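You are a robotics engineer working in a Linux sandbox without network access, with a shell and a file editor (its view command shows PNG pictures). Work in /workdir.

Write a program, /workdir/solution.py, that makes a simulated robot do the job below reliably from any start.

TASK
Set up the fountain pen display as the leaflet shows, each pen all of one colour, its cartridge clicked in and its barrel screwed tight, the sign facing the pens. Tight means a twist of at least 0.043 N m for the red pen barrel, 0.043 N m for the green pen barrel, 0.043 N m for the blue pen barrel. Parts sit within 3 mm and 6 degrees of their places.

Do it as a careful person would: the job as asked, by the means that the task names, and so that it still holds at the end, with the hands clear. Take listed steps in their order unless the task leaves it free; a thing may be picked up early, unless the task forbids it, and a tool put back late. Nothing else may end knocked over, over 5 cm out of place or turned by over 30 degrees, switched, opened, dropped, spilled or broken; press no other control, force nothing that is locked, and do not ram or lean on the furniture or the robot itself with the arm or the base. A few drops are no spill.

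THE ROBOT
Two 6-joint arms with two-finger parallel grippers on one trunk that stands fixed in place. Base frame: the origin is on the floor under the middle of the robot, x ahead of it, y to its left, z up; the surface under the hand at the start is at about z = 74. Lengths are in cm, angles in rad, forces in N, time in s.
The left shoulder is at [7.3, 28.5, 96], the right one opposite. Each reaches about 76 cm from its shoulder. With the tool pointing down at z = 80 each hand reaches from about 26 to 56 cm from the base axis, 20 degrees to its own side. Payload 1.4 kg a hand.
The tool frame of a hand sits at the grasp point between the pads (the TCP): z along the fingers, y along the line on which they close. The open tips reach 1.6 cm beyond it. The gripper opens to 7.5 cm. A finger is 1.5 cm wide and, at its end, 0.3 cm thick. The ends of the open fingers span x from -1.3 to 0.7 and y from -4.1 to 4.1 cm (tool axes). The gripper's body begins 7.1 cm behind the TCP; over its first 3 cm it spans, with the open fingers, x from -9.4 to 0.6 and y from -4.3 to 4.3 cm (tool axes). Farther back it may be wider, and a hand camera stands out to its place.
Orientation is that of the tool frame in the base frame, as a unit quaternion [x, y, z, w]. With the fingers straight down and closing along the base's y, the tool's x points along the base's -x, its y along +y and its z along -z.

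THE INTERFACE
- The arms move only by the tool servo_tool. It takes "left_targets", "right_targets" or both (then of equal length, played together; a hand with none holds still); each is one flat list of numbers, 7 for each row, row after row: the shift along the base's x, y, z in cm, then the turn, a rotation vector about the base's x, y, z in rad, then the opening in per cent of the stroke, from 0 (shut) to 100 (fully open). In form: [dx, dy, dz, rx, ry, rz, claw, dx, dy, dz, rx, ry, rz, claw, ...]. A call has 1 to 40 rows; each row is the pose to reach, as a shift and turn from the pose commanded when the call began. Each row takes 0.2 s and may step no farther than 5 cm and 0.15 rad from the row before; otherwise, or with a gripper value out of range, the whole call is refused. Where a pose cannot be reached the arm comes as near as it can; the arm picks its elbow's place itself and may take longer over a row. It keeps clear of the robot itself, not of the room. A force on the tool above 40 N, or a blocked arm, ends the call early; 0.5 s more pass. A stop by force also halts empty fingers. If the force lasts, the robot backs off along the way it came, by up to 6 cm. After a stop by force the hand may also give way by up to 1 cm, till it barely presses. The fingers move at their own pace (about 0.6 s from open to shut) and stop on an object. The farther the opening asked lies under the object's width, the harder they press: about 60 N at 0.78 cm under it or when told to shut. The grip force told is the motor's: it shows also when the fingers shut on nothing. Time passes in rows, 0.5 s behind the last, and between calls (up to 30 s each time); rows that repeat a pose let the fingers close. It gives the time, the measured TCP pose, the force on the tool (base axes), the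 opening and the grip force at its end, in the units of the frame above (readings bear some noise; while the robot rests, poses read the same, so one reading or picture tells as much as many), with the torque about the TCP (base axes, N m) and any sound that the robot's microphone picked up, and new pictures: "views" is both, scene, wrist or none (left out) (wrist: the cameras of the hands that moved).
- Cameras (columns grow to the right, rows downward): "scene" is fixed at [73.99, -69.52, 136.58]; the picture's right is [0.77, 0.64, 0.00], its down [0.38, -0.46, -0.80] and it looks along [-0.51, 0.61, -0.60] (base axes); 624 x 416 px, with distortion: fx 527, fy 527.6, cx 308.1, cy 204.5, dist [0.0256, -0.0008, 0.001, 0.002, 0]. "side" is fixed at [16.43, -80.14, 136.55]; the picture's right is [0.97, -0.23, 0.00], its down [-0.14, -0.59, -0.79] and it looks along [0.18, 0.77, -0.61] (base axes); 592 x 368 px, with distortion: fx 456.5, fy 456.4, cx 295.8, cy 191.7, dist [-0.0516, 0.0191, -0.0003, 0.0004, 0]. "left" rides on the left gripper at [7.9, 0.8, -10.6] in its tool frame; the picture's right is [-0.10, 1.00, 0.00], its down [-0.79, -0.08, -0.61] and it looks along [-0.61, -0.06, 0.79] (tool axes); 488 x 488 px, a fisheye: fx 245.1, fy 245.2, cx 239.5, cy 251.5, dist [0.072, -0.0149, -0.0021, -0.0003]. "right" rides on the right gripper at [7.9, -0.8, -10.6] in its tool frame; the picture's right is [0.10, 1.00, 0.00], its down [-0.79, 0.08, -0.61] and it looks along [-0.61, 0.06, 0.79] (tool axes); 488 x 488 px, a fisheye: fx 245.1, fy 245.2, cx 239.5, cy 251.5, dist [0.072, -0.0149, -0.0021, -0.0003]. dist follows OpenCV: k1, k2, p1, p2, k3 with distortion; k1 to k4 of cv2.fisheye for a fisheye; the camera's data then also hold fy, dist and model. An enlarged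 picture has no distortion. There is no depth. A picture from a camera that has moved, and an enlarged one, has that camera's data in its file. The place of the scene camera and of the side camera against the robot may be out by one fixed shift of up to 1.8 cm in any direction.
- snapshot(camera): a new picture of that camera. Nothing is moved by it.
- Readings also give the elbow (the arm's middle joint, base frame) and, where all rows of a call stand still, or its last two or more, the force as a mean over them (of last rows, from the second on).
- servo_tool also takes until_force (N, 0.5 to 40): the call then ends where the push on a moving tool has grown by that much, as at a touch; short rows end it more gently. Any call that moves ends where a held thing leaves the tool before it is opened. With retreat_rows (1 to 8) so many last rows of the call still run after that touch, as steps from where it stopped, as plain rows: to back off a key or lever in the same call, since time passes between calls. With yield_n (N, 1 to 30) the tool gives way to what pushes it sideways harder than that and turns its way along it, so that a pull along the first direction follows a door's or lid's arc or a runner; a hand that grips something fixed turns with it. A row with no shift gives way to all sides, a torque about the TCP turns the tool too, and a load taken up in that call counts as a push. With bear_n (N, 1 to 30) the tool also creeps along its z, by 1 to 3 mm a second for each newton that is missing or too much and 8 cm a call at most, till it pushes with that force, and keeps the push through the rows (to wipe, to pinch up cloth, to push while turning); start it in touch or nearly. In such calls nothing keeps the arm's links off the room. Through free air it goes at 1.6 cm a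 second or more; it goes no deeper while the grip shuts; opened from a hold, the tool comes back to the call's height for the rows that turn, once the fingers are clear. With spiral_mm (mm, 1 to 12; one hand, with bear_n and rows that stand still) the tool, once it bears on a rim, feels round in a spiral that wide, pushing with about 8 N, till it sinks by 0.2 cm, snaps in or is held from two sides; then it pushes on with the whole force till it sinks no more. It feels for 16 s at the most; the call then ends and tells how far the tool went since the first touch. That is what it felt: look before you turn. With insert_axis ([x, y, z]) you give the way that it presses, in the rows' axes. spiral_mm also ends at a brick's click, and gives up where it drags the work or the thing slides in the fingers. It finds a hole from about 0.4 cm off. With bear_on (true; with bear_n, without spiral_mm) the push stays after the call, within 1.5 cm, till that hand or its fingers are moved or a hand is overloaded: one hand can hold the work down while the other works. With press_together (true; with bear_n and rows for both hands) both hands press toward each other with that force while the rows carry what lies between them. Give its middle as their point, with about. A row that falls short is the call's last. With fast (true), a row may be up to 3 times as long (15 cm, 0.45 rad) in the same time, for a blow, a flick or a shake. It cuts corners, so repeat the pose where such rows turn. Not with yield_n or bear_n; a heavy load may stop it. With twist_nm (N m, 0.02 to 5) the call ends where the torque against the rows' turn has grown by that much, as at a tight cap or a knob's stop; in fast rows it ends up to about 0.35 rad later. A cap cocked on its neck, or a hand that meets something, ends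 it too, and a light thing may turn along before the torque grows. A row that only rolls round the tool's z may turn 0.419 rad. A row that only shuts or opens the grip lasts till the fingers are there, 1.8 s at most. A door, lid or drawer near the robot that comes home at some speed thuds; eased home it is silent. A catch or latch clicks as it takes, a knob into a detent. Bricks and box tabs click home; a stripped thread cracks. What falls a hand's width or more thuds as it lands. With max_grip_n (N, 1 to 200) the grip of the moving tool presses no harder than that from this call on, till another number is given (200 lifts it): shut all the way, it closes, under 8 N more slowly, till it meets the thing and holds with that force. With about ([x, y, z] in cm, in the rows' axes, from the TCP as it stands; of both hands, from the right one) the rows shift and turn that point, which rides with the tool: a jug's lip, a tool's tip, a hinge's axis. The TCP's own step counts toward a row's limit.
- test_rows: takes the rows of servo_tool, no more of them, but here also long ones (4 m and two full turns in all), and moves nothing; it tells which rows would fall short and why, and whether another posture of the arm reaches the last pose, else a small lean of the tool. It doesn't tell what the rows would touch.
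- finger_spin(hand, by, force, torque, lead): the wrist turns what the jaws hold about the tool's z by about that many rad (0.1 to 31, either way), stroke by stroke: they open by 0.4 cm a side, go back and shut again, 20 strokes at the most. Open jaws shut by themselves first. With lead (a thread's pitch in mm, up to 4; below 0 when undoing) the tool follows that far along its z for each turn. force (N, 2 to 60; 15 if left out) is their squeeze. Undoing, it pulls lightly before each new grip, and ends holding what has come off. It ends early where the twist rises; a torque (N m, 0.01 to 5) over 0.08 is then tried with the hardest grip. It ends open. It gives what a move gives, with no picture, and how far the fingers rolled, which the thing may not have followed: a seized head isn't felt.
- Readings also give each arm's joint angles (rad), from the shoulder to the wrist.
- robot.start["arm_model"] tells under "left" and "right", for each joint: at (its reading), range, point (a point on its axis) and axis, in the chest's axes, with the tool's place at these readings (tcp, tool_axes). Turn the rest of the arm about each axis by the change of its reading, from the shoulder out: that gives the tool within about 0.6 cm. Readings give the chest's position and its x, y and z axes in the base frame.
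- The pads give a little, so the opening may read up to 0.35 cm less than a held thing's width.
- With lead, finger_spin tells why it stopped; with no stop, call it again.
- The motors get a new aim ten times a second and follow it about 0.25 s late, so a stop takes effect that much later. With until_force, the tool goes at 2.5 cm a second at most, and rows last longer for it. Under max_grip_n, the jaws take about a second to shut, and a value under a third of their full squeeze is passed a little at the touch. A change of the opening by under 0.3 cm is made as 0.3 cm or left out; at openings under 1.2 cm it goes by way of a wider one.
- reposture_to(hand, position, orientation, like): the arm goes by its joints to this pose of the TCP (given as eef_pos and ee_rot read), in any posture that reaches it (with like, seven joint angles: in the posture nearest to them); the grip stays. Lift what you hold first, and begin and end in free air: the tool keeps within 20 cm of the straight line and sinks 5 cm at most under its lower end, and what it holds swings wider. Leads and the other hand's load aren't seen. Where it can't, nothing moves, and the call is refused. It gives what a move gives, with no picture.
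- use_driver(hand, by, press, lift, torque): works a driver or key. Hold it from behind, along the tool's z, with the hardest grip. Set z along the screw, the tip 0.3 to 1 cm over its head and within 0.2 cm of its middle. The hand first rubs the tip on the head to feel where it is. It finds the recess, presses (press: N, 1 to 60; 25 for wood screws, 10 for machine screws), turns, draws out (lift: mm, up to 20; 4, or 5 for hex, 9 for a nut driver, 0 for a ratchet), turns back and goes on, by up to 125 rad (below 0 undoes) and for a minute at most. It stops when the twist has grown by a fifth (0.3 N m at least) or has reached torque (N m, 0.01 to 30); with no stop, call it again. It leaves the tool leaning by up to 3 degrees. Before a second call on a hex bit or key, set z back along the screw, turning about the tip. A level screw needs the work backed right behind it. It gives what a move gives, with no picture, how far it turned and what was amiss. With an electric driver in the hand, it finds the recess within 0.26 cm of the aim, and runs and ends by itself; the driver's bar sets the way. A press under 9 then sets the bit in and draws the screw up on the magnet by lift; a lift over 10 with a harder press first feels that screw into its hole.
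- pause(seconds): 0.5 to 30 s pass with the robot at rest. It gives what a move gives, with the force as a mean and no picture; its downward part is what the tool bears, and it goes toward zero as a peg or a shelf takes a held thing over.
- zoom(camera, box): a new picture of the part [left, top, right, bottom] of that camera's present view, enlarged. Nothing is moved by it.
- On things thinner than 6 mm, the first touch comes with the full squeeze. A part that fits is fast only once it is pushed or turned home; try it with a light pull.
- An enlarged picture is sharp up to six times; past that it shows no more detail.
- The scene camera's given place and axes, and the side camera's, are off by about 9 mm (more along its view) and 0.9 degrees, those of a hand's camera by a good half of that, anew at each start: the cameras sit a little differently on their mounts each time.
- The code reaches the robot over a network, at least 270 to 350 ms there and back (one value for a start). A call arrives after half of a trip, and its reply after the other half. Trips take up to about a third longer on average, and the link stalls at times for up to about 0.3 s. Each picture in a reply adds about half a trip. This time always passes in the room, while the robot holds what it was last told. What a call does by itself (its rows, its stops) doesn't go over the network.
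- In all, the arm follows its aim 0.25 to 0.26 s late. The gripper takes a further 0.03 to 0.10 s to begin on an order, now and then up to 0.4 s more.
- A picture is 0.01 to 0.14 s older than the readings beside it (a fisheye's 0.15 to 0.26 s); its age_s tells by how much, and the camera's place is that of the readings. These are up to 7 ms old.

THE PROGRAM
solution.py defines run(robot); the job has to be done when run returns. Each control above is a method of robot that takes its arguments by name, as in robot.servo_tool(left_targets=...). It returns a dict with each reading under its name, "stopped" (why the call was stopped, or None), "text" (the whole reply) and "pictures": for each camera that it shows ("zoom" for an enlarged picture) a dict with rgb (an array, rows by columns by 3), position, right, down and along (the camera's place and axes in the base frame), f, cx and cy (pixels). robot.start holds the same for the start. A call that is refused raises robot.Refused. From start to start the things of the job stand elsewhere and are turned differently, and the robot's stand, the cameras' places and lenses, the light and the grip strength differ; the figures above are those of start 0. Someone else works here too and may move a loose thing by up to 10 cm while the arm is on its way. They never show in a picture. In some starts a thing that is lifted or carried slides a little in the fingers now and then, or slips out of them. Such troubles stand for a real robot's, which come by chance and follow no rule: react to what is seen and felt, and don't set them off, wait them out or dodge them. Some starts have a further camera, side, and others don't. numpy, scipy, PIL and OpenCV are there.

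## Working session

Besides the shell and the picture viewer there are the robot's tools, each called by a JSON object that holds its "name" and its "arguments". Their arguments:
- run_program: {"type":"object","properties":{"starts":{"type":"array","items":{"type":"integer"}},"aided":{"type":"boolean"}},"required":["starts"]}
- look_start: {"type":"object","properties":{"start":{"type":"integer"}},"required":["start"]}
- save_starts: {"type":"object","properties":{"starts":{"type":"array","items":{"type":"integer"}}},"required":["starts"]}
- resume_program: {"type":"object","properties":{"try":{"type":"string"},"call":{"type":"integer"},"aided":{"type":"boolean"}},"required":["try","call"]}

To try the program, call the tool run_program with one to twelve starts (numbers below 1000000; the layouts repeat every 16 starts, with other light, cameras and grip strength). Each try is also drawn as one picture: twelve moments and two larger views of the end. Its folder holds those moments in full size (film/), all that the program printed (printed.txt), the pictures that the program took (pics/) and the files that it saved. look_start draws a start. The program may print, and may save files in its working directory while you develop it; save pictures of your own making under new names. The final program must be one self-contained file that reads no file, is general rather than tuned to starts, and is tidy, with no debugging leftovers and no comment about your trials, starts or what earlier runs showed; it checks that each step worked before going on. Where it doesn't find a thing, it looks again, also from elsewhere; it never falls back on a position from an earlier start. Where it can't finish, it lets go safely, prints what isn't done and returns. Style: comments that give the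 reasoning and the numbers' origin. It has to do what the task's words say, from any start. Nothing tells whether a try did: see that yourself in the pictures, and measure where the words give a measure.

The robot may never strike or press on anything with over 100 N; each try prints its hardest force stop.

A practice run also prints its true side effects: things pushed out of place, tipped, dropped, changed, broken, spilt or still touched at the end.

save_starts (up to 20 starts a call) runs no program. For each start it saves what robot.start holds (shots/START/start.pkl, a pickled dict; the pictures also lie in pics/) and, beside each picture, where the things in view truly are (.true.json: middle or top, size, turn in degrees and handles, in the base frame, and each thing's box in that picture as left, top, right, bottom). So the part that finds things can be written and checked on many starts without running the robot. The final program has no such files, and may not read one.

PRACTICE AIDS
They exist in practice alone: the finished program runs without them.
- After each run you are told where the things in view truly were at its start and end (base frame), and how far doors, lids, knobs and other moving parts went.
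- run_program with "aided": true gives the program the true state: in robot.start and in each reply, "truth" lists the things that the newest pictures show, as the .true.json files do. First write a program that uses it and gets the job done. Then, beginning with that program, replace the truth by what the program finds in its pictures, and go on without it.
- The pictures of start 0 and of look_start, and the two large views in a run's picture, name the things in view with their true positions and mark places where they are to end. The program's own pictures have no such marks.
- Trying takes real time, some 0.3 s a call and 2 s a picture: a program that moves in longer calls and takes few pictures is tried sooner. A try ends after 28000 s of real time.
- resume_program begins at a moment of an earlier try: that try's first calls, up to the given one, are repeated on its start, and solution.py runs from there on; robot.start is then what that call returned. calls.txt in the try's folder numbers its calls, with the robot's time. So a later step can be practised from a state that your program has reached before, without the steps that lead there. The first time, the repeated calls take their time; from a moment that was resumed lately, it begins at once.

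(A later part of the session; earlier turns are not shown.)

```bash
cd /workdir && dev/F 031_start124 1110 1330
```

```text
 470 802 right sees red barrel 0.87/61 d [-0 -0.1 0.1] r [0.1 -0 0]
 471 802 scene sees stand 1.00/81 d [-0 0 -0] r [0 -0 0]
 471 802 scene sees red nib unit 0.81/70 d [-0 0 -0] r [0 -0 0]
 471 802 scene sees red cartridge 0.98/53 d [-0 0 0] r [0 -0 0]
 471 802 scene sees red barrel 0.92/38 d [0 -0 0] r [0 -0 0]
 472 802 side sees nib holder 1.00/38 d [0 -0 -0] r [-0 0 0]
 472 802 side sees stand 1.00/69 d [-0 -0 0] r [-0 -0 0]
 472 802 side sees red nib unit 0.95/80 d [-0 0 -0] r [0 0 -0]
 472 802 side sees red cartridge 1.00/50 d [-0 0 0] r [-0 -0 0]
 472 802 side sees red barrel 0.97/44 d [0 -0 0] r [-0 -0 -0]
 473 806 right 6 rows at [43.9 1.2 88.9] miss mm [0.2 -0.1 2.4]
 474 808 right 9 rows at [43.8 1.2 86.7] miss mm [-1.6 -0 2.3]
 474 808 > settle right red barrel
 474 808 > probe right red barrel
 475 810 right 4 rows at [43.7 1.3 86.5] miss mm [-1.1 0.5 -1.9]
 476 810 right sees nib holder 1.00/188 d [0.2 -0.5 -0.4] r [-0 -0.1 0.1]
 476 810 right sees red nib unit 0.93/48 d [0 0 0] r [-0 -0 0]
 476 810 right sees red barrel 0.87/62 d [-0.1 0.1 0.8] r [0.9 -0.1 0]
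 477 810 scene sees nib holder 1.00/46 d [-0 0 -0] r [-0 -0 0]
 477 810 scene sees stand 1.00/92 d [-0 0 0] r [-0 -0 0]
 477 810 scene sees red nib unit 0.74/51 d [-0 0 -0] r [0 -0 0.1]
 477 810 scene sees red barrel 0.86/31 d [-0.2 0.2 -0.2] r [-0.3 0.1 -0]
 478 810 side sees nib holder 1.00/26 d [0 -0 -0] r [-0 0 0]
 478 810 side sees stand 1.00/65 d [-0 -0 -0] r [-0 -0 0]
 478 810 side sees red nib unit 0.92/49 d [0 0 0] r [-0 0 -0]
 478 810 side sees red barrel 1.00/34 d [0 0 0.1] r [-0.2 -0 -0]
 478 810 height -0.07 [-0.18 0.07 0.53]
 478 810 > scrub
 479 820 right 36 rows at [43.7 1.1 86.1] miss mm [-2.7 -1.4 -5.5]
 479 820 > probe right red barrel
 480 822 right 4 rows at [43.6 1.1 86.1] miss mm [-1 0.3 -0.6]
 481 822 right sees nib holder 1.00/188 d [0.5 -0.3 -0.4] r [-0 -0 0.1]
 481 822 right sees red nib unit 1.00/19 d [0.4 -1 0.4] r [-0.2 0.2 -0.1]
 481 822 right sees red barrel 0.83/63 d [-0.1 -0.3 0.5] r [0.7 -0.1 0]
 482 822 scene sees nib holder 1.00/43 d [-0 -0 -0] r [-0 -0 0]
 482 822 scene sees red nib unit 0.83/27 d [0.6 -1 -0.4] r [-1.5 1.2 -0]
 482 822 scene sees red barrel 0.91/37 d [1.3 -1.8 -0.6] r [1.2 -0 -0]
 483 822 side sees nib holder 1.00/21 d [0 -0 0] r [-0 -0 0]
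 483 822 side sees stand 1.00/72 d [-0 -0 0] r [-0 -0 0]
 483 822 side sees red nib unit 1.00/36 d [-0.1 -0.1 -0.3] r [-0.3 0.3 0.5]
 483 822 side sees red barrel 1.00/31 d [0.6 0.8 0.4] r [0.5 0.5 0]
 483 822 height -0.60 [0 0.01 -0]
 483 822 > press_in right red barrel
 483 822 > push_home right red barrel
 484 826 right 4 rows at [43.6 1.1 86.1] miss mm [-0.5 -0.2 -1.2]
 485 828 right 4 rows at [43.7 1.1 86.2] miss mm [1.1 -0.5 1.5]
 485 828 > let_go right
 486 829 right grip (2.88,) -> gap 2.90 force 0.1
 486 829 > rise right red barrel
 487 833 right 12 rows at [43.5 1 91.2] miss mm [-1 -0.7 -5.8]
 487 833 > inspect right red barrel
 488 833 right sees nib holder 1.00/190 d [-1.4 1.5 -0] r [0.2 0.1 0.1]
 488 833 right sees red nib unit 0.88/28 d [0.4 0.7 -0.2] r [0.4 -1.3 -0]
 488 833 right sees red barrel 0.98/90 d [0.3 -1.7 3] r [-1.6 -0.6 0]
 489 833 scene sees stand 1.00/100 d [-0 0 0] r [0 -0 0]
 489 833 scene sees red nib unit 0.83/32 d [-1.6 0 0.2] r [0 -0.5 4.4]
 489 833 scene sees red barrel 1.00/78 d [0.3 -0.1 -2.3] r [0.8 -0.1 -0.7]
 490 833 side sees nib holder 1.00/25 d [0 -0 0] r [-0 -0 0]
 490 833 side sees stand 1.00/74 d [-0 -0 -0] r [-0 -0 0]
 490 833 side sees red nib unit 1.00/31 d [-0.5 -0.3 0] r [0.5 0.2 -1.3]
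 490 833 side sees red barrel 0.99/87 d [0.1 0.4 0.4] r [-0.3 -0.2 0.3]
 490 833 OFF red barrel aside 0.02 height -0.05 + -0.01 lean 0.2
 490 833 > screw red barrel
 490 833 > reach_for left red barrel grip(tilt 20 w 1.55 span 1.55 c 0.0) 2.95
 491 841 right 25 rows at [23 -49.9 99] miss mm [-0.2 1 0]
 492 846 left 23 rows at [44 1 94.2] miss mm [-1 -3 2.6]
 493 846 left MISSES stand 0.70/149
 493 846 left MISSES nib holder 0.31/190
 493 846 left sees red nib unit 0.85/29 d [9.9 6.8 4.5] r [4.6 -1.8 -0.1]
 493 846 left sees red barrel 0.99/89 d [-0.2 -2.1 2.6] r [-4.3 0.4 0.2]
 493 846 > close_in left [0 0 1.6] 0.23
 494 850 left 9 rows at [44.6 2.5 90.2] miss mm [-1.8 -0.9 -3.5]
 495 850 left MISSES stand 0.45/73
 495 850 left MISSES nib holder 0.56/54
 495 850 left sees red barrel 0.98/88 d [1.3 0.4 -0.2] r [-0.1 -0.1 0.1]
 496 853 left 8 rows at [44.7 2.7 90.7] miss mm [-0.2 -0.5 0.4]
 497 853 left MISSES stand 0.14/72
 497 853 left MISSES nib holder 0.54/55
 497 853 left sees red barrel 0.97/88 d [0.1 0.1 0.2] r [-0 0 -0]
 498 856 left 9 rows at [44.7 2.7 86.7] miss mm [0.4 0.1 4.3]
 499 859 left grip (0, 20) -> gap 1.15 force 19.0
 499 859 TROUBLE the red barrel is not between the fingers
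 499 859 > recover red barrel 1
 499 859 > free_hands red barrel
 499 859 > back_off left
 501 862 left grip (2.3499999999999996,) -> gap 2.35 force 0.1
 503 865 left 10 rows at [44.6 2.8 90.9] miss mm [-1.3 0.9 -5.5]
 503 865 > track stand
 504 865 > track nib holder
 505 865 > track barrel holder
 506 865 > sees red barrel
 506 865 > go_and_see left [44.83 2.85 84.33]
 507 871 left 10 rows at [46.9 6.5 91] miss mm [2 -0.3 6.8]
 508 871 > recognise left <sol.View object at 0x7f5f77e49130> stand
 508 871 left MISSES stand 0.61/243
 508 871 > track stand
 510 871 left MISSES stand 0.71/88
 510 871 left MISSES red barrel 0.15/86
 510 871 > find [red barrel]
 511 879 left 21 rows at [23.1 49.9 98.9] miss mm [0.9 -0.6 -1]
 514 879 search side red barrel none
 515 879 search side red barrel none
 516 879 search side red barrel none
 517 879 search side red barrel none
 517 879 > go_and_see left [44.83 2.83 74]
 517 879 > go_and_see left [36 6 74]
 518 890 left 18 rows at [37.4 8.9 93.1] miss mm [-1.5 2 -0.4]
 520 890 search left red barrel none
 521 890 search left red barrel none
 521 890 > go_and_see left [58 6 74]
 523 906 left 35 rows at [44.5 -0.9 91.5] miss mm [-2.4 1.4 -1.7]
 525 906 search left red barrel none
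 526 906 search left red barrel none
 526 906 > go_and_see right [36 -12 74]
 528 919 left 24 rows at [23.3 50.2 99] miss mm [2.6 1.5 0.4]
 529 923 right 16 rows at [37.4 -14.5 93.5] miss mm [-0.1 -0 1.8]
 531 923 search right red barrel none
 532 923 search right red barrel none
 533 923 search right red barrel none
 534 923 right sees red barrel 0.70/66 d [1.6 -1.3 1.3] r [-0.1 -0.6 -0.1]
 534 923 > install red barrel
 534 923 > fetch red barrel
 534 923 > pick left red barrel grip(tilt -78 w 1.55 span 1.55 c 0.1) 3.05
 534 923 > reach_for left red barrel grip(tilt -78 w 1.55 span 1.55 c 0.1) 3.05
 535 933 right 16 rows at [23 -50 98.8] miss mm [0.5 -0.3 -2.1]
 536 939 left 25 rows at [48.5 5.9 86] miss mm [1.5 0.4 6.9]
 537 939 left MISSES red barrel 0.48/69
 538 939 scene MISSES red barrel 0.06/80
 539 939 side MISSES nib holder 0.79/39
 539 939 side MISSES red barrel 0.02/51
 539 939 TROUBLE the red barrel is not where it was
 539 939 > recover red barrel 2
 539 939 > free_hands red barrel
 539 939 > back_off left
 542 945 left 10 rows at [47.9 5.6 90.5] miss mm [-0.9 0.9 -1.6]
 542 945 > track stand
 543 945 scene sees stand 1.00/252 d [-0 -0 0] r [0 -0 0]
 543 945 > track nib holder
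 544 945 > track barrel holder
 545 945 > sees red barrel
 545 945 > go_and_see left [47.29 4.64 78.8]
 546 950 left 8 rows at [48 4.3 85.8] miss mm [0.6 0.6 -1.9]
 547 950 > recognise left <sol.View object at 0x7f5f77ece350> stand
 547 950 left MISSES stand 0.33/206
 547 950 search left stand none
 548 950 left MISSES stand 0.29/97
 548 950 left MISSES nib holder 0.69/51
 548 950 left MISSES red barrel 0.05/65
 548 950 > find [red barrel]
 549 957 left 26 rows at [23.2 50 99.1] miss mm [2.2 -0.3 0.7]
 552 957 search side red barrel none
 553 957 search side red barrel none
 554 957 search side red barrel none
 555 957 search side red barrel none
 555 957 > go_and_see left [47.29 4.64 74]
 555 957 > go_and_see left [58 6 74]
 557 974 left 24 rows at [44.8 -1 91.7] miss mm [0.5 0.9 0.3]
 559 974 search left red barrel none
 560 974 search left red barrel none
 560 974 > go_and_see left [36 6 74]
 561 980 left 6 rows at [33.8 3.8 93] miss mm [1.8 -1.4 -0.8]
 563 980 search left red barrel none
 564 980 search left red barrel none
 564 980 > go_and_see right [58 -12 74]
 565 991 left 21 rows at [22.9 49.8 99] miss mm [-0.7 -1.6 -0.2]
 565 991 > go_and_see right [36 -12 74]
 566 995 right 16 rows at [37.6 -14.5 93.6] miss mm [2 0 2.7]
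 568 995 search right red barrel none
 569 995 search right red barrel none
 570 995 search right red barrel none
 571 995 right sees red barrel 0.71/60 d [-1.4 1 -0.9] r [-0 0.4 0.1]
 571 995 > install red barrel
 571 995 > fetch red barrel
 571 995 > pick left red barrel grip(tilt -78 w 1.55 span 1.55 c 0.1) 3.05
 571 995 > reach_for left red barrel grip(tilt -78 w 1.55 span 1.55 c 0.1) 3.05
 572 1004 right 16 rows at [23.1 -49.8 98.9] miss mm [0.6 1.5 -1.3]
 573 1010 left 25 rows at [47.6 5 85.8] miss mm [1.2 -0.9 6.1]
 574 1010 left MISSES red barrel 0.35/60
 575 1010 scene sees stand 1.00/107 d [0 -0 -0] r [0 -0 0]
 575 1010 scene MISSES red barrel 0.16/76
 576 1010 side MISSES red barrel 0.07/49
 576 1010 TROUBLE the red barrel is not where it was
 576 1010 > recover red barrel 3
 576 1010 > free_hands None
 576 1010 > back_off left
 579 1017 left 10 rows at [47.3 4.9 89.8] miss mm [-1 1.2 -7.2]
 579 1017 > track stand
 580 1017 scene sees stand 1.00/239 d [-0 -0 0] r [0 -0 -0]
 580 1017 > track nib holder
 581 1017 > track barrel holder
 582 1017 > calibrate left
 582 1017 > go_and_see left [47.5 -7.38 76.01]
 583 1023 left 10 rows at [43.4 -7.3 94.4] miss mm [2 -1.1 4.3]
 584 1023 > recognise left <sol.View object at 0x7f5f8f403c50> stand
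 584 1023 left MISSES stand 0.28/230
```

```bash
cd /workdir && dev/V 031_start124 3 1 488 493 495 497 508 510 2>&1 | tail -1; cat src/60_world.py
```

```text
# ----------------------------------------------------------------------------------------------
# The world as the robot believes it to be, and looking at it.
# ----------------------------------------------------------------------------------------------


def table_hull(shades):
    """Where the table is in a view from above. It is convex: outside the hull of its colour is floor."""
    green = cv2.erode((shades == SHADES.index("table")).astype(np.uint8), np.ones((5, 5)))
    _, labels, stats, _ = cv2.connectedComponentsWithStats(green)
    if len(stats) < 2:
        return green
    large = 1 + np.flatnonzero(stats[1:, 4] > 0.08 * stats[1:, 4].max())
    hull = cv2.convexHull(cv2.findNonZero(np.isin(labels, large).astype(np.uint8)))
    return cv2.fillConvexPoly(np.zeros_like(green), hull, 1)


class FixedCamera:
    def __init__(self, robot, name, belief):
        self.name, self.lens = name, View(robot.start["pictures"][name])
        self.mount = belief.add(self.lens.told, variances(1.2, 1.2, 1.7, 0.014, 0.014, 0.014))

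    def camera(self):
        return self.mount.value

    def camera_nodes(self):
        return [self.mount]


class World:
    AREA = (14, 84, -62, 62)  # the part of the table that the arms can get at: x and y, from and to

    def __init__(self, robot):
        self.robot, self.belief = robot, Belief()
        self.arms = [Arm(robot, side, self.belief) for side in ("left", "right")]
        self.fixed = [FixedCamera(robot, name, self.belief) for name in ("scene", "side")
                      if name in robot.start["pictures"]]
        self.stand, self.leaflet = Stand("stand"), Leaflet("leaflet")
        self.nib_holder, self.barrel_holder = NibHolder("nib holder"), BarrelHolder("barrel holder")
        self.sign, self.bottle = Sign("sign"), Bottle("bottle")
        self.nibs, self.cartridges, self.barrels = ({c: kind(c) for c in COLOURS} for kind in (Nib, Cartridge, Barrel))
        self.things = [self.stand, self.nib_holder, self.barrel_holder, self.leaflet, self.sign, self.bottle,
                       *self.nibs.values(), *self.cartridges.values(), *self.barrels.values()]
        for thing in self.things:
            thing.node = self.belief.add(HERE, np.eye(6))
        self.sign.base = self.bottle.base = self.stand
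        for colour, nib in self.nibs.items():
            nib.base, nib.seat = self.stand, shift(*Stand.SOCKETS[colour], -Nib.clear)
            self.cartridges[colour].base = self.barrels[colour].base = nib
        self.table_colour = {}
        for eye in self.arms + self.fixed:
            self.prepare(eye, eye.lens)
            self.table_colour[eye] = self.sample_table(eye, eye.lens)
        top = np.max([table_hull(self.from_above(eye, eye.lens, 0, 0.5)[2]) for eye in self.fixed], axis=0)
        self.edge_map = 0.5 * cv2.distanceTransform(np.pad(top[1:-1, 1:-1], 1), cv2.DIST_L2, 3)

    def inland(self, x, y):
        """How far places lie inside the table's edge."""
        rows, columns = self.edge_map.shape
        return self.edge_map[np.clip(2 * (y - self.AREA[2]), 0, rows - 1).astype(int),
                             np.clip(2 * (x - self.AREA[0]), 0, columns - 1).astype(int)]

    def other(self, arm):
        return self.arms[1 - self.arms.index(arm)]

    def blocks(self):
        return [block for block in (self.stand, self.nib_holder, self.barrel_holder) if block.known]

    def known(self, but=()):
        return [thing for thing in self.things if thing.known and thing not in but]

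    def put(self, thing, parent, T, spread):
        """Take a thing to be at T in its parent's frame, whatever was believed before."""
        thing.parent, thing.known = parent, True
        self.belief.reset(thing.node, T, spread)

    def attach(self, thing, parent):
        """From now on a thing moves with this parent (None for the table)."""
        if parent is None:
            self.belief.restate(thing.node, thing.pose, thing.nodes())
        else:
            self.belief.restate(thing.node, lambda: inv(parent.pose()) @ thing.pose(), thing.nodes() + parent.nodes())
        thing.parent = parent

    def turn_round(self, thing):
        self.belief.restate(thing.node, lambda: thing.node.value @ thing.reversed, [thing.node])

    def sample_table(self, eye, view):
        """The table's colour in a camera: the median of what is greenish where the table must be."""
        grid = np.array([(x, y, TABLE) for x in range(30, 64, 2) for y in range(-44, 45, 2)])
        uv = view.pixels(apply(inv(eye.camera()), grid))
        rgb = view.sample(uv[view.shows(uv)])
        greenish = rgb[(rgb[:, 1] > 1.12 * rgb[:, 0]) & (rgb[:, 1] > rgb[:, 2])]
        return np.median(greenish if len(greenish) > 20 else rgb, axis=0)

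    def prepare(self, eye, view, holder=None):
        """Mark what the robot hides in a picture. The hand that holds what is looked at may well
        be behind it, and is left to cover()."""
        into = inv(eye.camera())
        view.hidden[:] = 0
        for arm in self.arms:
            hand, limbs = arm.hulls()
            doubt = math.sqrt(np.trace(self.belief.predict(
                lambda: inv(eye.camera()) @ arm.pose(), eye.camera_nodes() + arm.nodes())[1][:3, :3]))
            if arm is eye or arm is not holder:
                view.hide([apply(into, corners) for corners in hand], 0.05 + min(doubt, 1.0))
            if arm is not eye:
                view.hide([apply(into, corners) for corners in limbs], min(doubt, 1.0))

    def picture(self, eye, points=None, margin=1.0):
        """A new picture, enlarged to show these points if any are given."""
        if points is None:
            view = View(self.robot.snapshot(camera=eye.name)["pictures"][eye.name])
        else:
            P, size = apply(inv(eye.camera()), points), eye.lens.size
            uv = np.clip(eye.lens.pixels(P), 0, size)
            span = np.ptp(uv, axis=0) + 2 * margin * eye.lens.f / np.linalg.norm(P, axis=1).mean()
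            half = size * np.clip((span / size).max(), 1 / 6, 0.7) / 2
            middle = np.clip((uv.min(axis=0) + uv.max(axis=0)) / 2, half, size - half)
            box = [int(v) for v in np.r_[middle - half, middle + half]]
            view = View(self.robot.zoom(camera=eye.name, box=box)["pictures"]["zoom"])
        if eye in self.arms:
            eye.note_picture(view)
        return view

    def cover(self, thing, T):
        """A test of which points of a thing at T the other things hide."""
        boxes = [(inv(T) @ B, low, high) for other in self.known([thing]) for B, low, high in other.placed_boxes()
                 if other is not thing.parent or isinstance(thing, Part)]
        if thing.known and thing.parent in self.arms:
            boxes += [(inv(thing.node.value), hull.min(axis=0), hull.max(axis=0)) for hull in hand_hulls(thing.parent.gap)]
        return lambda points, eye: Boxes(boxes).hide(points, eye, 0.04) if boxes else np.zeros(len(points), bool)

    def expect(self, eye, thing):
        """A thing's pose in a camera's frame, and its covariance."""
        T, spread = self.belief.predict(lambda: inv(eye.camera()) @ thing.pose(), eye.camera_nodes() + thing.nodes())
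        return T, spread + Belief.FLOOR

    def learn(self, eye, thing, fit):
        self.belief.update(lambda: inv(eye.camera()) @ thing.pose(), eye.camera_nodes() + thing.nodes(), fit)

    def fit(self, eye, view, thing, widen):
        """Fit a thing where it is expected; with `widen`, also nearby in case it has shifted."""
        (T, spread), cover = self.expect(eye, thing), self.cover(thing, thing.pose())
        fit = fit_outline(view, thing.outline, T, spread, hidden=cover)
        if widen and fit.seen >= 14 and fit.agree < 0.8:
            if isinstance(thing, Rod) and not isinstance(thing.parent, Thing):
                # From afar, one end of a rod looks much like the other.
                self.turn_round(thing)
                other = fit_outline(view, thing.outline, *self.expect(eye, thing), hidden=self.cover(thing, thing.pose()))
                if other.seen >= 0.6 * fit.seen and other.agree > max(fit.agree + 0.2, 0.75):
                    return other
                self.turn_round(thing)
            before = self.belief.P.copy()
            self.belief.loosen(thing.node, thing.play(0.5))
            # Near the end of its reach, an arm can as well be a centimetre from where it is taken to be.
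            for arm in self.arms:
                if (thing in self.blocks()) if arm is eye else (thing.parent is arm and fit.agree < 0.5):
                    self.belief.loosen(arm.drift, variances(*4 * arm.DRIFT))
            spread = self.expect(eye, thing)[1]
            wider = max((fit_outline(view, thing.outline, T, spread, guess, 0.35, cover)
                         for guess in likely_poses(view, thing.outline, T, spread, cover)), key=lambda f: f.score)
            if wider.seen >= 14 and wider.agree > max(fit.agree + 0.12, 0.66):
                return wider
            self.belief.P = before
        return fit

    def observe(self, eye, view, thing, least=0.6, widen=True):
        """Learn from a picture where a thing is. True if it is seen, False if it should show and
        does not, None if too little of it could show."""
        self.prepare(eye, view, thing.parent)
        fit = self.fit(eye, view, thing, widen)
        if fit.seen < 14:
            return None
        # Past the fingers that hold it by its end, a hand's own camera misjudges a nib unit's turn.
        if (isinstance(thing, Nib) and fit.agree > 0.5 and thing.parent is not self.stand
                and not (thing.parent is eye and thing.held_by_end())):
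            cover = self.cover(thing, thing.pose())
            roll = thing.roll_in(view, fit.T, cover)
            if roll is not None:
                self.belief.loosen(thing.node, variances(0, 0, 0, 0, 0, roll / 2))
                self.learn(eye, thing, Fit(fit.T, np.eye(6)[5:] / 0.02, np.array([roll / 0.02])))
                fit = fit_outline(view, thing.outline, *self.expect(eye, thing), fit.T @ spin(2, roll), hidden=cover)
        if fit.agree < least:
            return False
        self.learn(eye, thing, fit)
        return True

    def touch(self, part, height):
        """Learn that a part rests this high over its seat."""
        def read():
            return inv(part.place()) @ part.pose()
        T = read()
        self.belief.update(read, part.nodes() + part.base.nodes(),
                           Fit(T, np.eye(6)[2:3] / 0.06, np.array([(height - T[2, 3]) / 0.06])))

    def see_fingers(self, arm, view):
        """The fingers in the hand's own picture tell how its camera is mounted."""
        def read():
            return inv(arm.mount.value)
        T, spread = self.belief.predict(read, [arm.mount])
        view.hidden[:] = 0
        edges = finger_edges(arm.gap)
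        fit = fit_outline(view, lambda eye: edges, T, spread + Belief.FLOOR)
        if fit.agree > 0.6:
            self.belief.update(read, [arm.mount], fit)
        return fit

    def from_above(self, eye, view, height, grain):
        """A grid over the table at some height, and the shade that the picture shows at each point."""
        x0, x1, y0, y1 = self.AREA
        x, y = np.meshgrid(np.arange(x0, x1, grain), np.arange(y0, y1, grain))
        uv = view.pixels(apply(inv(eye.camera()), np.stack([x, y, np.full(x.shape, TABLE + height)], -1)))
        return x, y, view.shades(uv, self.table_colour[eye])

    def candidates(self, eye, view, thing, count, block=None):
        """The likeliest places and turns of a thing on the table, or on a block, from its patches."""
        self.prepare(eye, view)
        view.hide([apply(inv(eye.camera()) @ T, box_corners(low, high)) for other in self.known([thing, block])
                   for T, low, high in other.placed_boxes()], 0.1)
        x, y, shades = self.from_above(eye, view, top_of(block) - TABLE + thing.plane, thing.grain)
        self.prepare(eye, view)
        if block is None:
            unseen = cv2.dilate(table_hull(shades), np.ones((5, 5))) == 0
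        else:
            unseen = Boxes(block.placed_boxes()).distance(np.stack([x, y, np.full(x.shape, top_of(block))], -1)) > 2
        unseen |= shades == SHADES.index("unseen")
        layers = {shade: np.where(unseen, 0.7 if shade == "table" else 0.2, shades == SHADES.index(shade))
                  .astype(np.float32) for shade, _, _ in thing.patches}
        size = math.ceil(1.2 * np.abs([area for _, _, area in thing.patches]).max() / thing.grain) + 3
        u, v = np.meshgrid(*[np.arange(-size, size + 1) * thing.grain] * 2)
        best, best_yaw = np.full(x.shape, -9, np.float32), np.zeros(x.shape)
        for yaw in thing.yaws:
            a, b = u * math.cos(yaw) + v * math.sin(yaw), v * math.cos(yaw) - u * math.sin(yaw)
            kernels = dict.fromkeys(layers, 0.0)
            for shade, weight, (a0, a1, b0, b1) in thing.patches:
                inside = (a >= a0) & (a <= a1) & (b >= b0) & (b <= b1)
                kernels[shade] = kernels[shade] + weight * inside / inside.sum()
            score = sum(cv2.filter2D(layers[shade], -1, kernel.astype(np.float32)) for shade, kernel in kernels.items())
            best_yaw[score > best] = yaw
            best = np.maximum(best, score)
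        found = []
        while len(found) < count and best.max() > 0.33:
            k = np.unravel_index(best.argmax(), best.shape)
            found.append((x[k], y[k], best_yaw[k], float(best[k])))
            best[np.hypot(x - x[k], y - y[k]) < 0.45 * size * thing.grain] = -9
        return found

    def marked(self, eye, view, thing, T):
        """The share of a thing's visible marks that have their shade, when it is at T in the camera's frame."""
        if not thing.marks:
            return 1.0
        shades = view.shades(view.pixels(apply(T, [point for point, _ in thing.marks])), self.table_colour[eye])
        hits = [SHADES[k] in allowed for k, (_, allowed) in zip(shades, thing.marks) if SHADES[k] != "unseen"]
        return float(np.mean(hits)) if hits else 0.0

    def search(self, eye, view, thing, least, block=None):
        """Look for a thing anywhere on the table, or on a block. Its best fit, or None."""
        camera = self.belief.predict(eye.camera, eye.camera_nodes())[1]
        into, places, best = inv(eye.camera()), self.candidates(eye, view, thing, 3, block), Fit(HERE)

        def resting(place, turned, aside=(0, 0)):
            return shift(*aside, top_of(block) - TABLE) @ thing.resting(*place[:2], place[2] + turned)

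        def better(T, reach):
            spread = thing.doubt(T, 2.0, 0.2) + carried(into @ T, camera) + Belief.FLOOR
            fit = fit_outline(view, thing.outline, into @ T, spread, None, reach, self.cover(thing, T))
            good = fit.agree > least and fit.score > best.score and self.marked(eye, view, thing, fit.T) >= 0.5
            return fit if good else best

        # The patches place a thing only roughly, so the fit starts from several sides of that,
        # and then from where the outline already lies well.
        for k in range(7):
            aside = (k > 0) * thing.reach * np.array([math.cos(2.1 * k + k // 4), math.sin(2.1 * k + k // 4)])
            for place, turned in itertools.product(places, thing.turns):
                if best.agree < 0.9 and (k == 0 or place[3] > 0.6 * places[0][3]):
                    best = better(resting(place, turned, aside), thing.reach)
        for place, turned in itertools.product(places[:1], thing.turns):
            if best.agree < 0.85:
                T = resting(place, turned)
                for guess in likely_poses(view, thing.outline, into @ T, thing.doubt(T, thing.reach, 0.15), self.cover(thing, T)):
                    best = better(eye.camera() @ guess, 0.35)
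        if best.count and math.pi in thing.turns:
            best = better(eye.camera() @ best.T @ thing.reversed, thing.reach / 2)
        return best if best.count > 20 else None

    def surprise(self, eye, thing, fit):
        return self.belief.surprise(lambda: inv(eye.camera()) @ thing.pose(), eye.camera_nodes() + thing.nodes(), fit)

    def locate(self, eye, view, thing, block=None):
        """Search for a thing and take it to be where it is found, unless that is inside another."""
        fit = self.search(eye, view, thing, thing.sure, block)
        if fit is None:
            return False
        T, (_, low, high) = shift(z=top_of(block) - TABLE) @ thing.settled(eye.camera() @ fit.T), thing.boxes[0]
        others = [box for other in self.known([thing]) if other.block() is not thing for box in other.placed_boxes()]
        if others and Boxes(others).distance(apply(T, np.add(low, high) / 2)) < np.subtract(high, low).min() / 2 - 1:
            return False
        self.put(thing, None, T, thing.doubt(T, 10, 0.5))
        self.learn(eye, thing, fit)
        if block is not None:
            self.attach(thing, block)
        return True
```

View /workdir/dev/a.png

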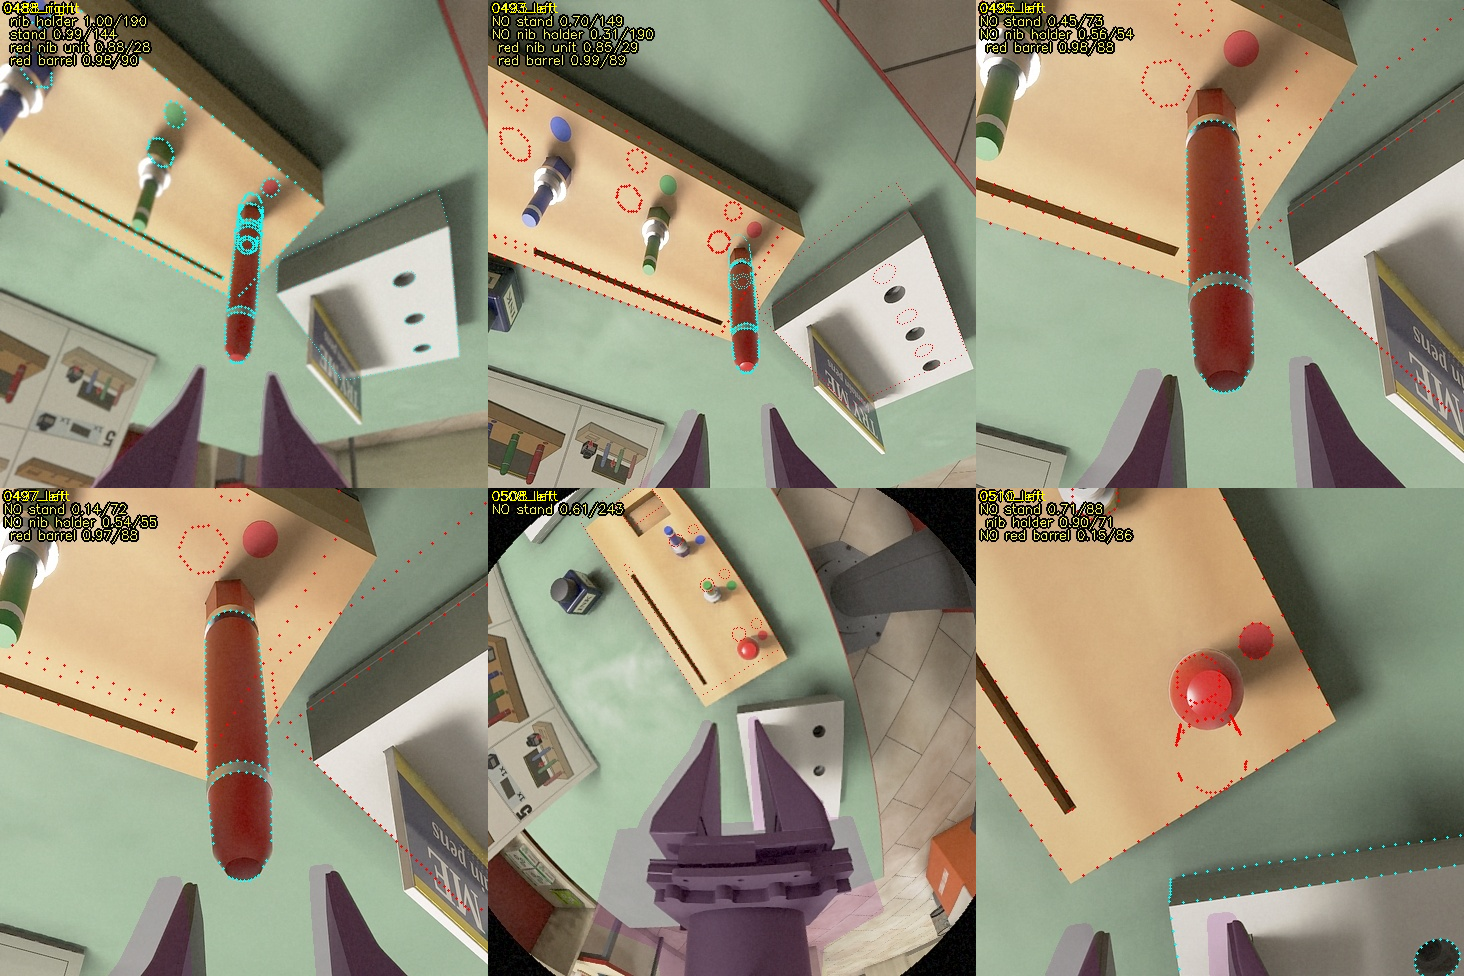

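```bash
cd /workdir && cat src/35_belief.py src/50_arm.py; ls runs/031_start124/*.pkl
```

```text
# ----------------------------------------------------------------------------------------------
# One Kalman filter holds everything that is uncertain: the errors of the joints, the cameras'
# places and the things' poses. So a picture of a known thing also corrects the arm that took it.
# ----------------------------------------------------------------------------------------------


class Node:
    """Six numbers in the filter: a pose, or an error for each joint."""

    def __init__(self, value, at):
        self.value, self.at = value, slice(at, at + 6)

    def stepped(self, step):
        return nudge(self.value, step) if self.value.ndim == 2 else self.value + step


class Belief:
    # No outline or lens model is better than this (cm, rad).
    FLOOR = variances(0.012, 0.012, 0.012, 0.002, 0.002, 0.002)

    def __init__(self):
        self.nodes, self.P = [], np.zeros((0, 0))

    def add(self, value, spread):
        self.nodes.append(Node(value, len(self.P)))
        self.P = np.pad(self.P, (0, 6))
        self.reset(self.nodes[-1], value, spread)
        return self.nodes[-1]

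    def reset(self, node, value, spread):
        node.value = value
        self.loosen(node, spread, 0.0)

    def loosen(self, node, spread, keep=1.0):
        """Add doubt, after keeping only a part of the old."""
        self.P[node.at] *= keep
        self.P[:, node.at] *= keep
        self.P[node.at, node.at] += spread

    def slopes(self, read, nodes):
        """The pose that read() gives, and how it steps with each number of the filter."""
        T, H = read(), np.zeros((6, len(self.P)))
        for node in set(nodes):
            value = node.value
            for k, step in enumerate(1e-5 * np.eye(6)):
                node.value = node.stepped(step)
                H[:, node.at.start + k] = gap_between(T, read()) / 1e-5
                node.value = value
        return T, H

    def predict(self, read, nodes):
        T, H = self.slopes(read, nodes)
        return T, H @ self.P @ H.T

    def restate(self, node, read, nodes):
        """Let a node stand for the pose that read() gives, keeping what is known about it."""
        node.value, H = self.slopes(read, nodes)
        cross = H @ self.P
        self.P[node.at], self.P[:, node.at] = cross, cross.T
        self.P[node.at, node.at] = cross @ H.T

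    def surprise(self, read, nodes, fit):
        """How far a fit lies from what is expected, in standard deviations."""
        T, spread = self.predict(read, nodes)
        miss = fit.rest - fit.rows @ gap_between(fit.T, T)
        return math.sqrt(miss @ np.linalg.solve(fit.rows @ (spread + self.FLOOR) @ fit.rows.T + np.eye(len(miss)), miss))

    def update(self, read, nodes, fit):
        noise = np.eye(len(fit.rows)) + fit.rows @ self.FLOOR @ fit.rows.T
        before, total = [node.value for node in self.nodes], np.zeros(len(self.P))
        # The first errors are several degrees, too much for one linear step.
        for _ in range(4):
            T, H = self.slopes(read, nodes)
            H = fit.rows @ H
            gain = np.linalg.solve(H @ self.P @ H.T + noise, H @ self.P).T
            last, total = total, gain @ (fit.rest - fit.rows @ gap_between(fit.T, T) + H @ total)
            for node, value in zip(self.nodes, before):
                node.value = value
                node.value = node.stepped(total[node.at])
            if np.abs((total - last).reshape(-1, 6)[:, 3:]).max() < 0.01:
                break
        self.P -= gain @ H @ self.P
        self.P = (self.P + self.P.T) / 2


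# ----------------------------------------------------------------------------------------------
# An arm: moving it exactly in spite of soft joints, and knowing where its hand truly is.
# ----------------------------------------------------------------------------------------------


class Trouble(Exception):
    """A step did not go as planned; the job looks again and tries anew."""


class OutOfReach(Trouble):
    """Trying anew is of no use till something else has been moved."""


class Arm:
    # Measured on the joints: stiffness (N m / rad), the lag by sliding friction, and the play
    # between motor and link (rad).
    STIFFNESS = np.array([80, 80, 80, 10, 10, 10.0])
    FRICTION = np.array([4, 8, 5, 5, 6, 5]) * 1e-3
    PLAY = np.array([3, 0.5, 2.5, 2.5, 2, 0.5]) * 1e-3
    # What the readings miss beyond a fixed offset drifts with the posture, by about this much.
    DRIFT = np.array([2, 3, 3, 4, 3, 3]) * 1e-3
    # Measured with the cameras: the joints read up to 8 degrees off. The readings make up for most
    # of that as if the arm's foot stood up to 2 cm aside, but by no more than 0.13 rad in any joint.
    ERRORS = (variances(*np.array([2, 2, 2, 3.5, 2.5, 4]) * DEG), variances(1.1, 0.7, 0.6, 0.01, 0.016, 0.012),
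              0.15 ** 2 + variances(*[0.05] * 6))

    def __init__(self, robot, side, belief):
        self.robot, self.name, self.belief = robot, side, belief
        self.chain = Chain(robot.start, side)
        self.lens = View(robot.start["pictures"][side])
        self.q = (np.array(robot.start["arm_model"][side]["at"])[Chain.JOINTS] - self.chain.zero) * self.chain.sign
        self.told_mount = inv(self.chain.fk(self.q)) @ self.lens.told
        self.offset, self.foot, self.cap = (belief.add(np.zeros(6), spread) for spread in self.ERRORS)
        self.drift = belief.add(np.zeros(6), variances(*self.DRIFT))
        self.mount = belief.add(self.told_mount, variances(0.4, 0.4, 0.4, 0.007, 0.007, 0.007))
        self.aim, self.sag, self.heading, self.slack = self.q.copy(), np.zeros(6), np.zeros(6), np.zeros(6)
        self.gap = self.opening = STROKE
        self.held, self.reply = None, robot.start

    # Where it is.

    def error(self, q):
        """How far the links stand off the readings q."""
        fixed = self.offset.value
        back = self.chain.carry(q + fixed, self.foot.value - np.r_[np.zeros(5), fixed[0]])
        excess = np.abs(back / (0.13 * np.exp(self.cap.value))).max(axis=-1, keepdims=True)
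        return fixed + self.drift.value + back / np.maximum(excess, 1)

    def unsettle(self, share):
        """Doubt what has been learnt about the joints again, by a share of the first doubt."""
        for node, spread in zip((self.offset, self.foot, self.cap), self.ERRORS):
            self.belief.loosen(node, share ** 2 * spread)

    def readings(self, angles, rounds=8):
        """What the motors read when the links stand at these angles."""
        q = angles - self.offset.value
        for _ in range(rounds):
            q = angles - self.error(q)
        return q

    def angles(self):
        return self.q + self.slack + self.error(self.q)

    def pose(self):
        return self.chain.fk(self.angles())

    def camera(self):
        return self.pose() @ self.mount.value

    def nodes(self):
        return [self.offset, self.foot, self.cap, self.drift]

    def camera_nodes(self):
        return self.nodes() + [self.mount]

    def solve(self, T):
        """The links' true angles for tool poses, and the room left to their and the motors' limits."""
        angles = self.chain.ik(T)
        return angles, np.minimum(self.chain.room(angles) + 0.03, self.chain.room(self.readings(angles, 2)))

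    def balls(self, angles, gap, load=None):
        """The centres and radii of the balls that fill the hand with its load, then the limbs."""
        frames = self.chain.frames(angles)
        groups = [(frames[6], hand_balls(gap) if load is None else np.vstack([load, hand_balls(gap)]))]
        groups += [(frames[k], np.array(LIMBS[k])) for k in (3, 2, 1)]
        return (np.concatenate([apply(T, b[:, :3]) for T, b in groups], axis=-2),
                np.concatenate([b[:, 3] for _, b in groups]))

    def hulls(self):
        centres, radii = self.balls(self.angles(), self.gap)
        cube = box_corners((-0.8,) * 3, (0.8,) * 3)
        count = 5 + sum(map(len, LIMBS.values()))
        return ([apply(self.pose(), corners) for corners in hand_hulls(self.gap)],
                [c + r * cube for c, r in zip(centres[-count:], radii[-count:])])

    def read(self, reply):
        """The joint readings are noisy but the tool's place is not, so that place corrects them."""
        q = (np.array(reply[self.name + "_joint angles"])[Chain.JOINTS] - self.chain.zero) * self.chain.sign
        place = self.chain.fk(q)[:3, 3]
        J = self.chain.jacobian(q, place)[:3]
        self.q = q + J.T @ np.linalg.solve(J @ J.T + 25 * np.eye(3), reply[self.name + "_eef_pos"] - place)
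        self.gap, self.reply = reply[self.name + "_finger_gap"], reply

    def note_picture(self, view):
        self.q = self.chain.ik(view.told @ inv(self.told_mount))

    # Moving it.

    def rows(self, aims):
        start, rows, turn = self.chain.fk(self.aim), [], np.zeros(3)
        for T in self.chain.fk(aims):
            # Past half a turn the rotation vector has to go on growing, not flip over.
            short = rotvec(T[:3, :3] @ start[:3, :3].T)
            turn = short if norm(short - turn) < 3 else short - 2 * math.pi * unit(short)
            rows += [*(T[:3, 3] - start[:3, 3]), *turn, 100 * self.opening / STROKE]
        return {self.name + "_targets": [float(v) for v in rows]}

    def send(self, aims, **options):
        """Play the motors' aims, one a row. Any stop but an asked-for one on twist is a trouble."""
        for first in range(0, len(aims), 40):
            chunk, before = np.array(aims[first:first + 40]), self.q
            self.read(self.robot.servo_tool(**self.rows(chunk), **options))
            self.aim, stopped, text = chunk[-1], self.reply["stopped"], self.reply["text"]
            self.age(np.abs(self.q - before).max())
            if isinstance(self.held, Cartridge) and re.search(r"heard:.*(snap|click)", text):
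                self.held.clicked = True
            if stopped:
                self.take_stock()
                if "twist_nm" in options and "torque" in stopped:
                    return
                raise Trouble(f"the {self.name} arm did not get there: {stopped}")
            # Stretched out, the arm falls a few degrees short even of where it stands, which does no harm.
            short = re.search(r"short by ([\d.]+) cm and ([\d.]+) rad", text)
            if short and (float(short[1]) > 0.5 or float(short[2]) > 0.12):
                raise Trouble(f"the {self.name} arm has no room")

    def take_stock(self):
        """Count the rows from where the arm stands, as the robot does after a stop."""
        self.aim, self.sag = self.q, np.zeros(6)

    def age(self, moved):
        keep = math.exp(-moved / 0.8 - (0.02 if moved > 0.003 else 0.001))
        self.drift.value = self.drift.value * keep
        self.belief.loosen(self.drift, variances(*self.DRIFT) * (1 - keep ** 2), keep)
        self.belief.loosen(self.cap, variances(*[0.03] * 6) * (1 - keep ** 2))
        if self.held is not None:
            self.belief.loosen(self.held.node, variances(0.005, 0.002, 0.005, 0.0005, 0.001, 0.0005))

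    def follow(self, path, push=0.0, free=True, **options):
        """Take the links along a path of true angles, one point a row.

        Each motor is aimed ahead by its friction and play. `push` is a further aim (for each row
        or for all) that makes the hand press. Only a free move tells how the arm sags.
        """
        last, aims = self.angles(), []
        push = np.broadcast_to(push, (len(path), 6))
        for angles, extra in zip(path, push):
            step = angles - last
            self.heading = np.where(np.abs(step) > 4e-4, np.sign(step), self.heading)
            self.slack = np.where(np.abs(step) > 4e-4, -self.heading * self.PLAY, self.slack)
            aims.append(self.readings(angles - self.slack) + self.heading * self.FRICTION + self.sag + extra)
            last = angles
        travelled = np.abs(np.diff(np.vstack([self.angles(), path]), axis=0)).sum(axis=0)
        self.send(self.spaced(aims), **options)
        if free:
            self.sag += np.where(travelled > 0.012, 0.7 * np.clip(last - self.angles(), -0.025, 0.025), 0)

    def spaced(self, aims):
        """Put in rows wherever a step would pass the servo's limit of 5 cm and 0.15 rad."""
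        out = [self.aim]
        for aim in aims:
            step, last = np.abs(gap_between(self.chain.fk(out[-1]), self.chain.fk(aim))), out[-1]
            n = 1 + int(max(norm(step[:3]) / 4.2, norm(step[3:]) / 0.125))
            out += [last + (aim - last) * k / n for k in range(1, n + 1)]
        return out[1:]

    def sweep(self, a, b):
        """A path by the joints that starts and ends gently, so that the servo cuts no corner."""
        length = np.linalg.norm(np.diff(self.chain.fk(np.linspace(a, b, 8))[:, :3, 3], axis=0), axis=1).sum()
        n = 2 + int(max(length / 2.8, np.abs(b - a).max() / 0.1))
        part = np.arange(1, n + 1) / n
        return a + np.outer(0.5 * part + 0.25 * (1 - np.cos(math.pi * part)), b - a)

    def line(self, goal, start=None, step=0.6):
        """A straight path of the tool, `step` cm a row."""
        start = self.pose() if start is None else start
        way = gap_between(start, goal)
        n = 1 + int(max(norm(way[:3]), 12 * norm(way[3:])) / step)
        path, room = self.solve(np.array([nudge(start, way * k / n) for k in range(1, n + 1)]))
        if room.min() < -0.05:
            raise Trouble(f"the {self.name} arm cannot reach along its way")
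        return path

    def move(self, goal, step=0.6, free=True):
        self.follow(self.line(goal, step=step), free=free)

    def come_down(self, goal, back, free=True):
        """Arrive at a pose from `back` (a shift) before it, with every joint sliding as it stops.

        A joint that has stuck jumps by some millimetres at the hand when it breaks loose, but
        one that slides stops within half a millimetre of where it did before. So a joint that
        would hardly move on the way in is first drawn back a little.
        """
        start = shift(*back) @ goal
        path = self.line(goal, start, 0.4)
        first = self.solve(start)[0]
        way = path[-1] - first
        swerve = np.where(way < -0.003, 1, -1) * np.maximum(0.014 - np.abs(way), 0)
        fade = np.clip(1 - np.arange(1, len(path) + 1) / max(1, len(path) - 1), 0, 1)
        lead = self.line(start, step=0.9)
        lead[-1] += swerve
        self.follow(np.vstack([lead, lead[-1:], path + np.outer(fade, swerve)]), free=free)

    def bend_for(self, force, point, angles=None):
        """The further aim with which the springy joints press with a force at a point."""
        J = self.chain.jacobian(self.angles() if angles is None else angles, point)
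        return J[:3].T @ force / 100 / self.STIFFNESS

    def press(self, forces, point):
        """Stay where the hand is and push down at a point, with one force for each row."""
        self.follow(np.tile(self.angles(), (len(forces), 1)), np.outer(forces, self.bend_for(-EZ, point)), False)

    def push_along(self, poses, forces, point, **options):
        """Go through tool poses, one a row, pressing at a point with a force for each."""
        path, room = self.solve(poses)
        if room.min() < -0.05:
            raise Trouble(f"the {self.name} arm cannot reach along its way")
        forces = np.broadcast_to(forces, (len(path), 3))
        self.follow(path, [self.bend_for(force, point, angles) for force, angles in zip(forces, path)], False, **options)

    def grip(self, opening, force=200):
        self.opening = float(np.clip(opening, 0, STROKE))
        self.send([self.aim] * (2 if opening > 0 else 4), max_grip_n=force)

    def can_follow(self, path):
        """Whether the robot's own guard lets the arm along a path."""
        aims = self.readings(path[::-1][::1 + len(path) // 40][::-1]) + self.sag
        return "fall short" not in self.robot.test_rows(**self.rows(aims))["text"]
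runs/031_start124/cp_0.pkl
runs/031_start124/cp_1.pkl
runs/031_start124/cp_10.pkl
runs/031_start124/cp_2.pkl
runs/031_start124/cp_3.pkl
runs/031_start124/cp_4.pkl
runs/031_start124/cp_5.pkl
runs/031_start124/cp_6.pkl
runs/031_start124/cp_7.pkl
runs/031_start124/cp_8.pkl
runs/031_start124/cp_9.pkl
runs/031_start124/fits.pkl
```

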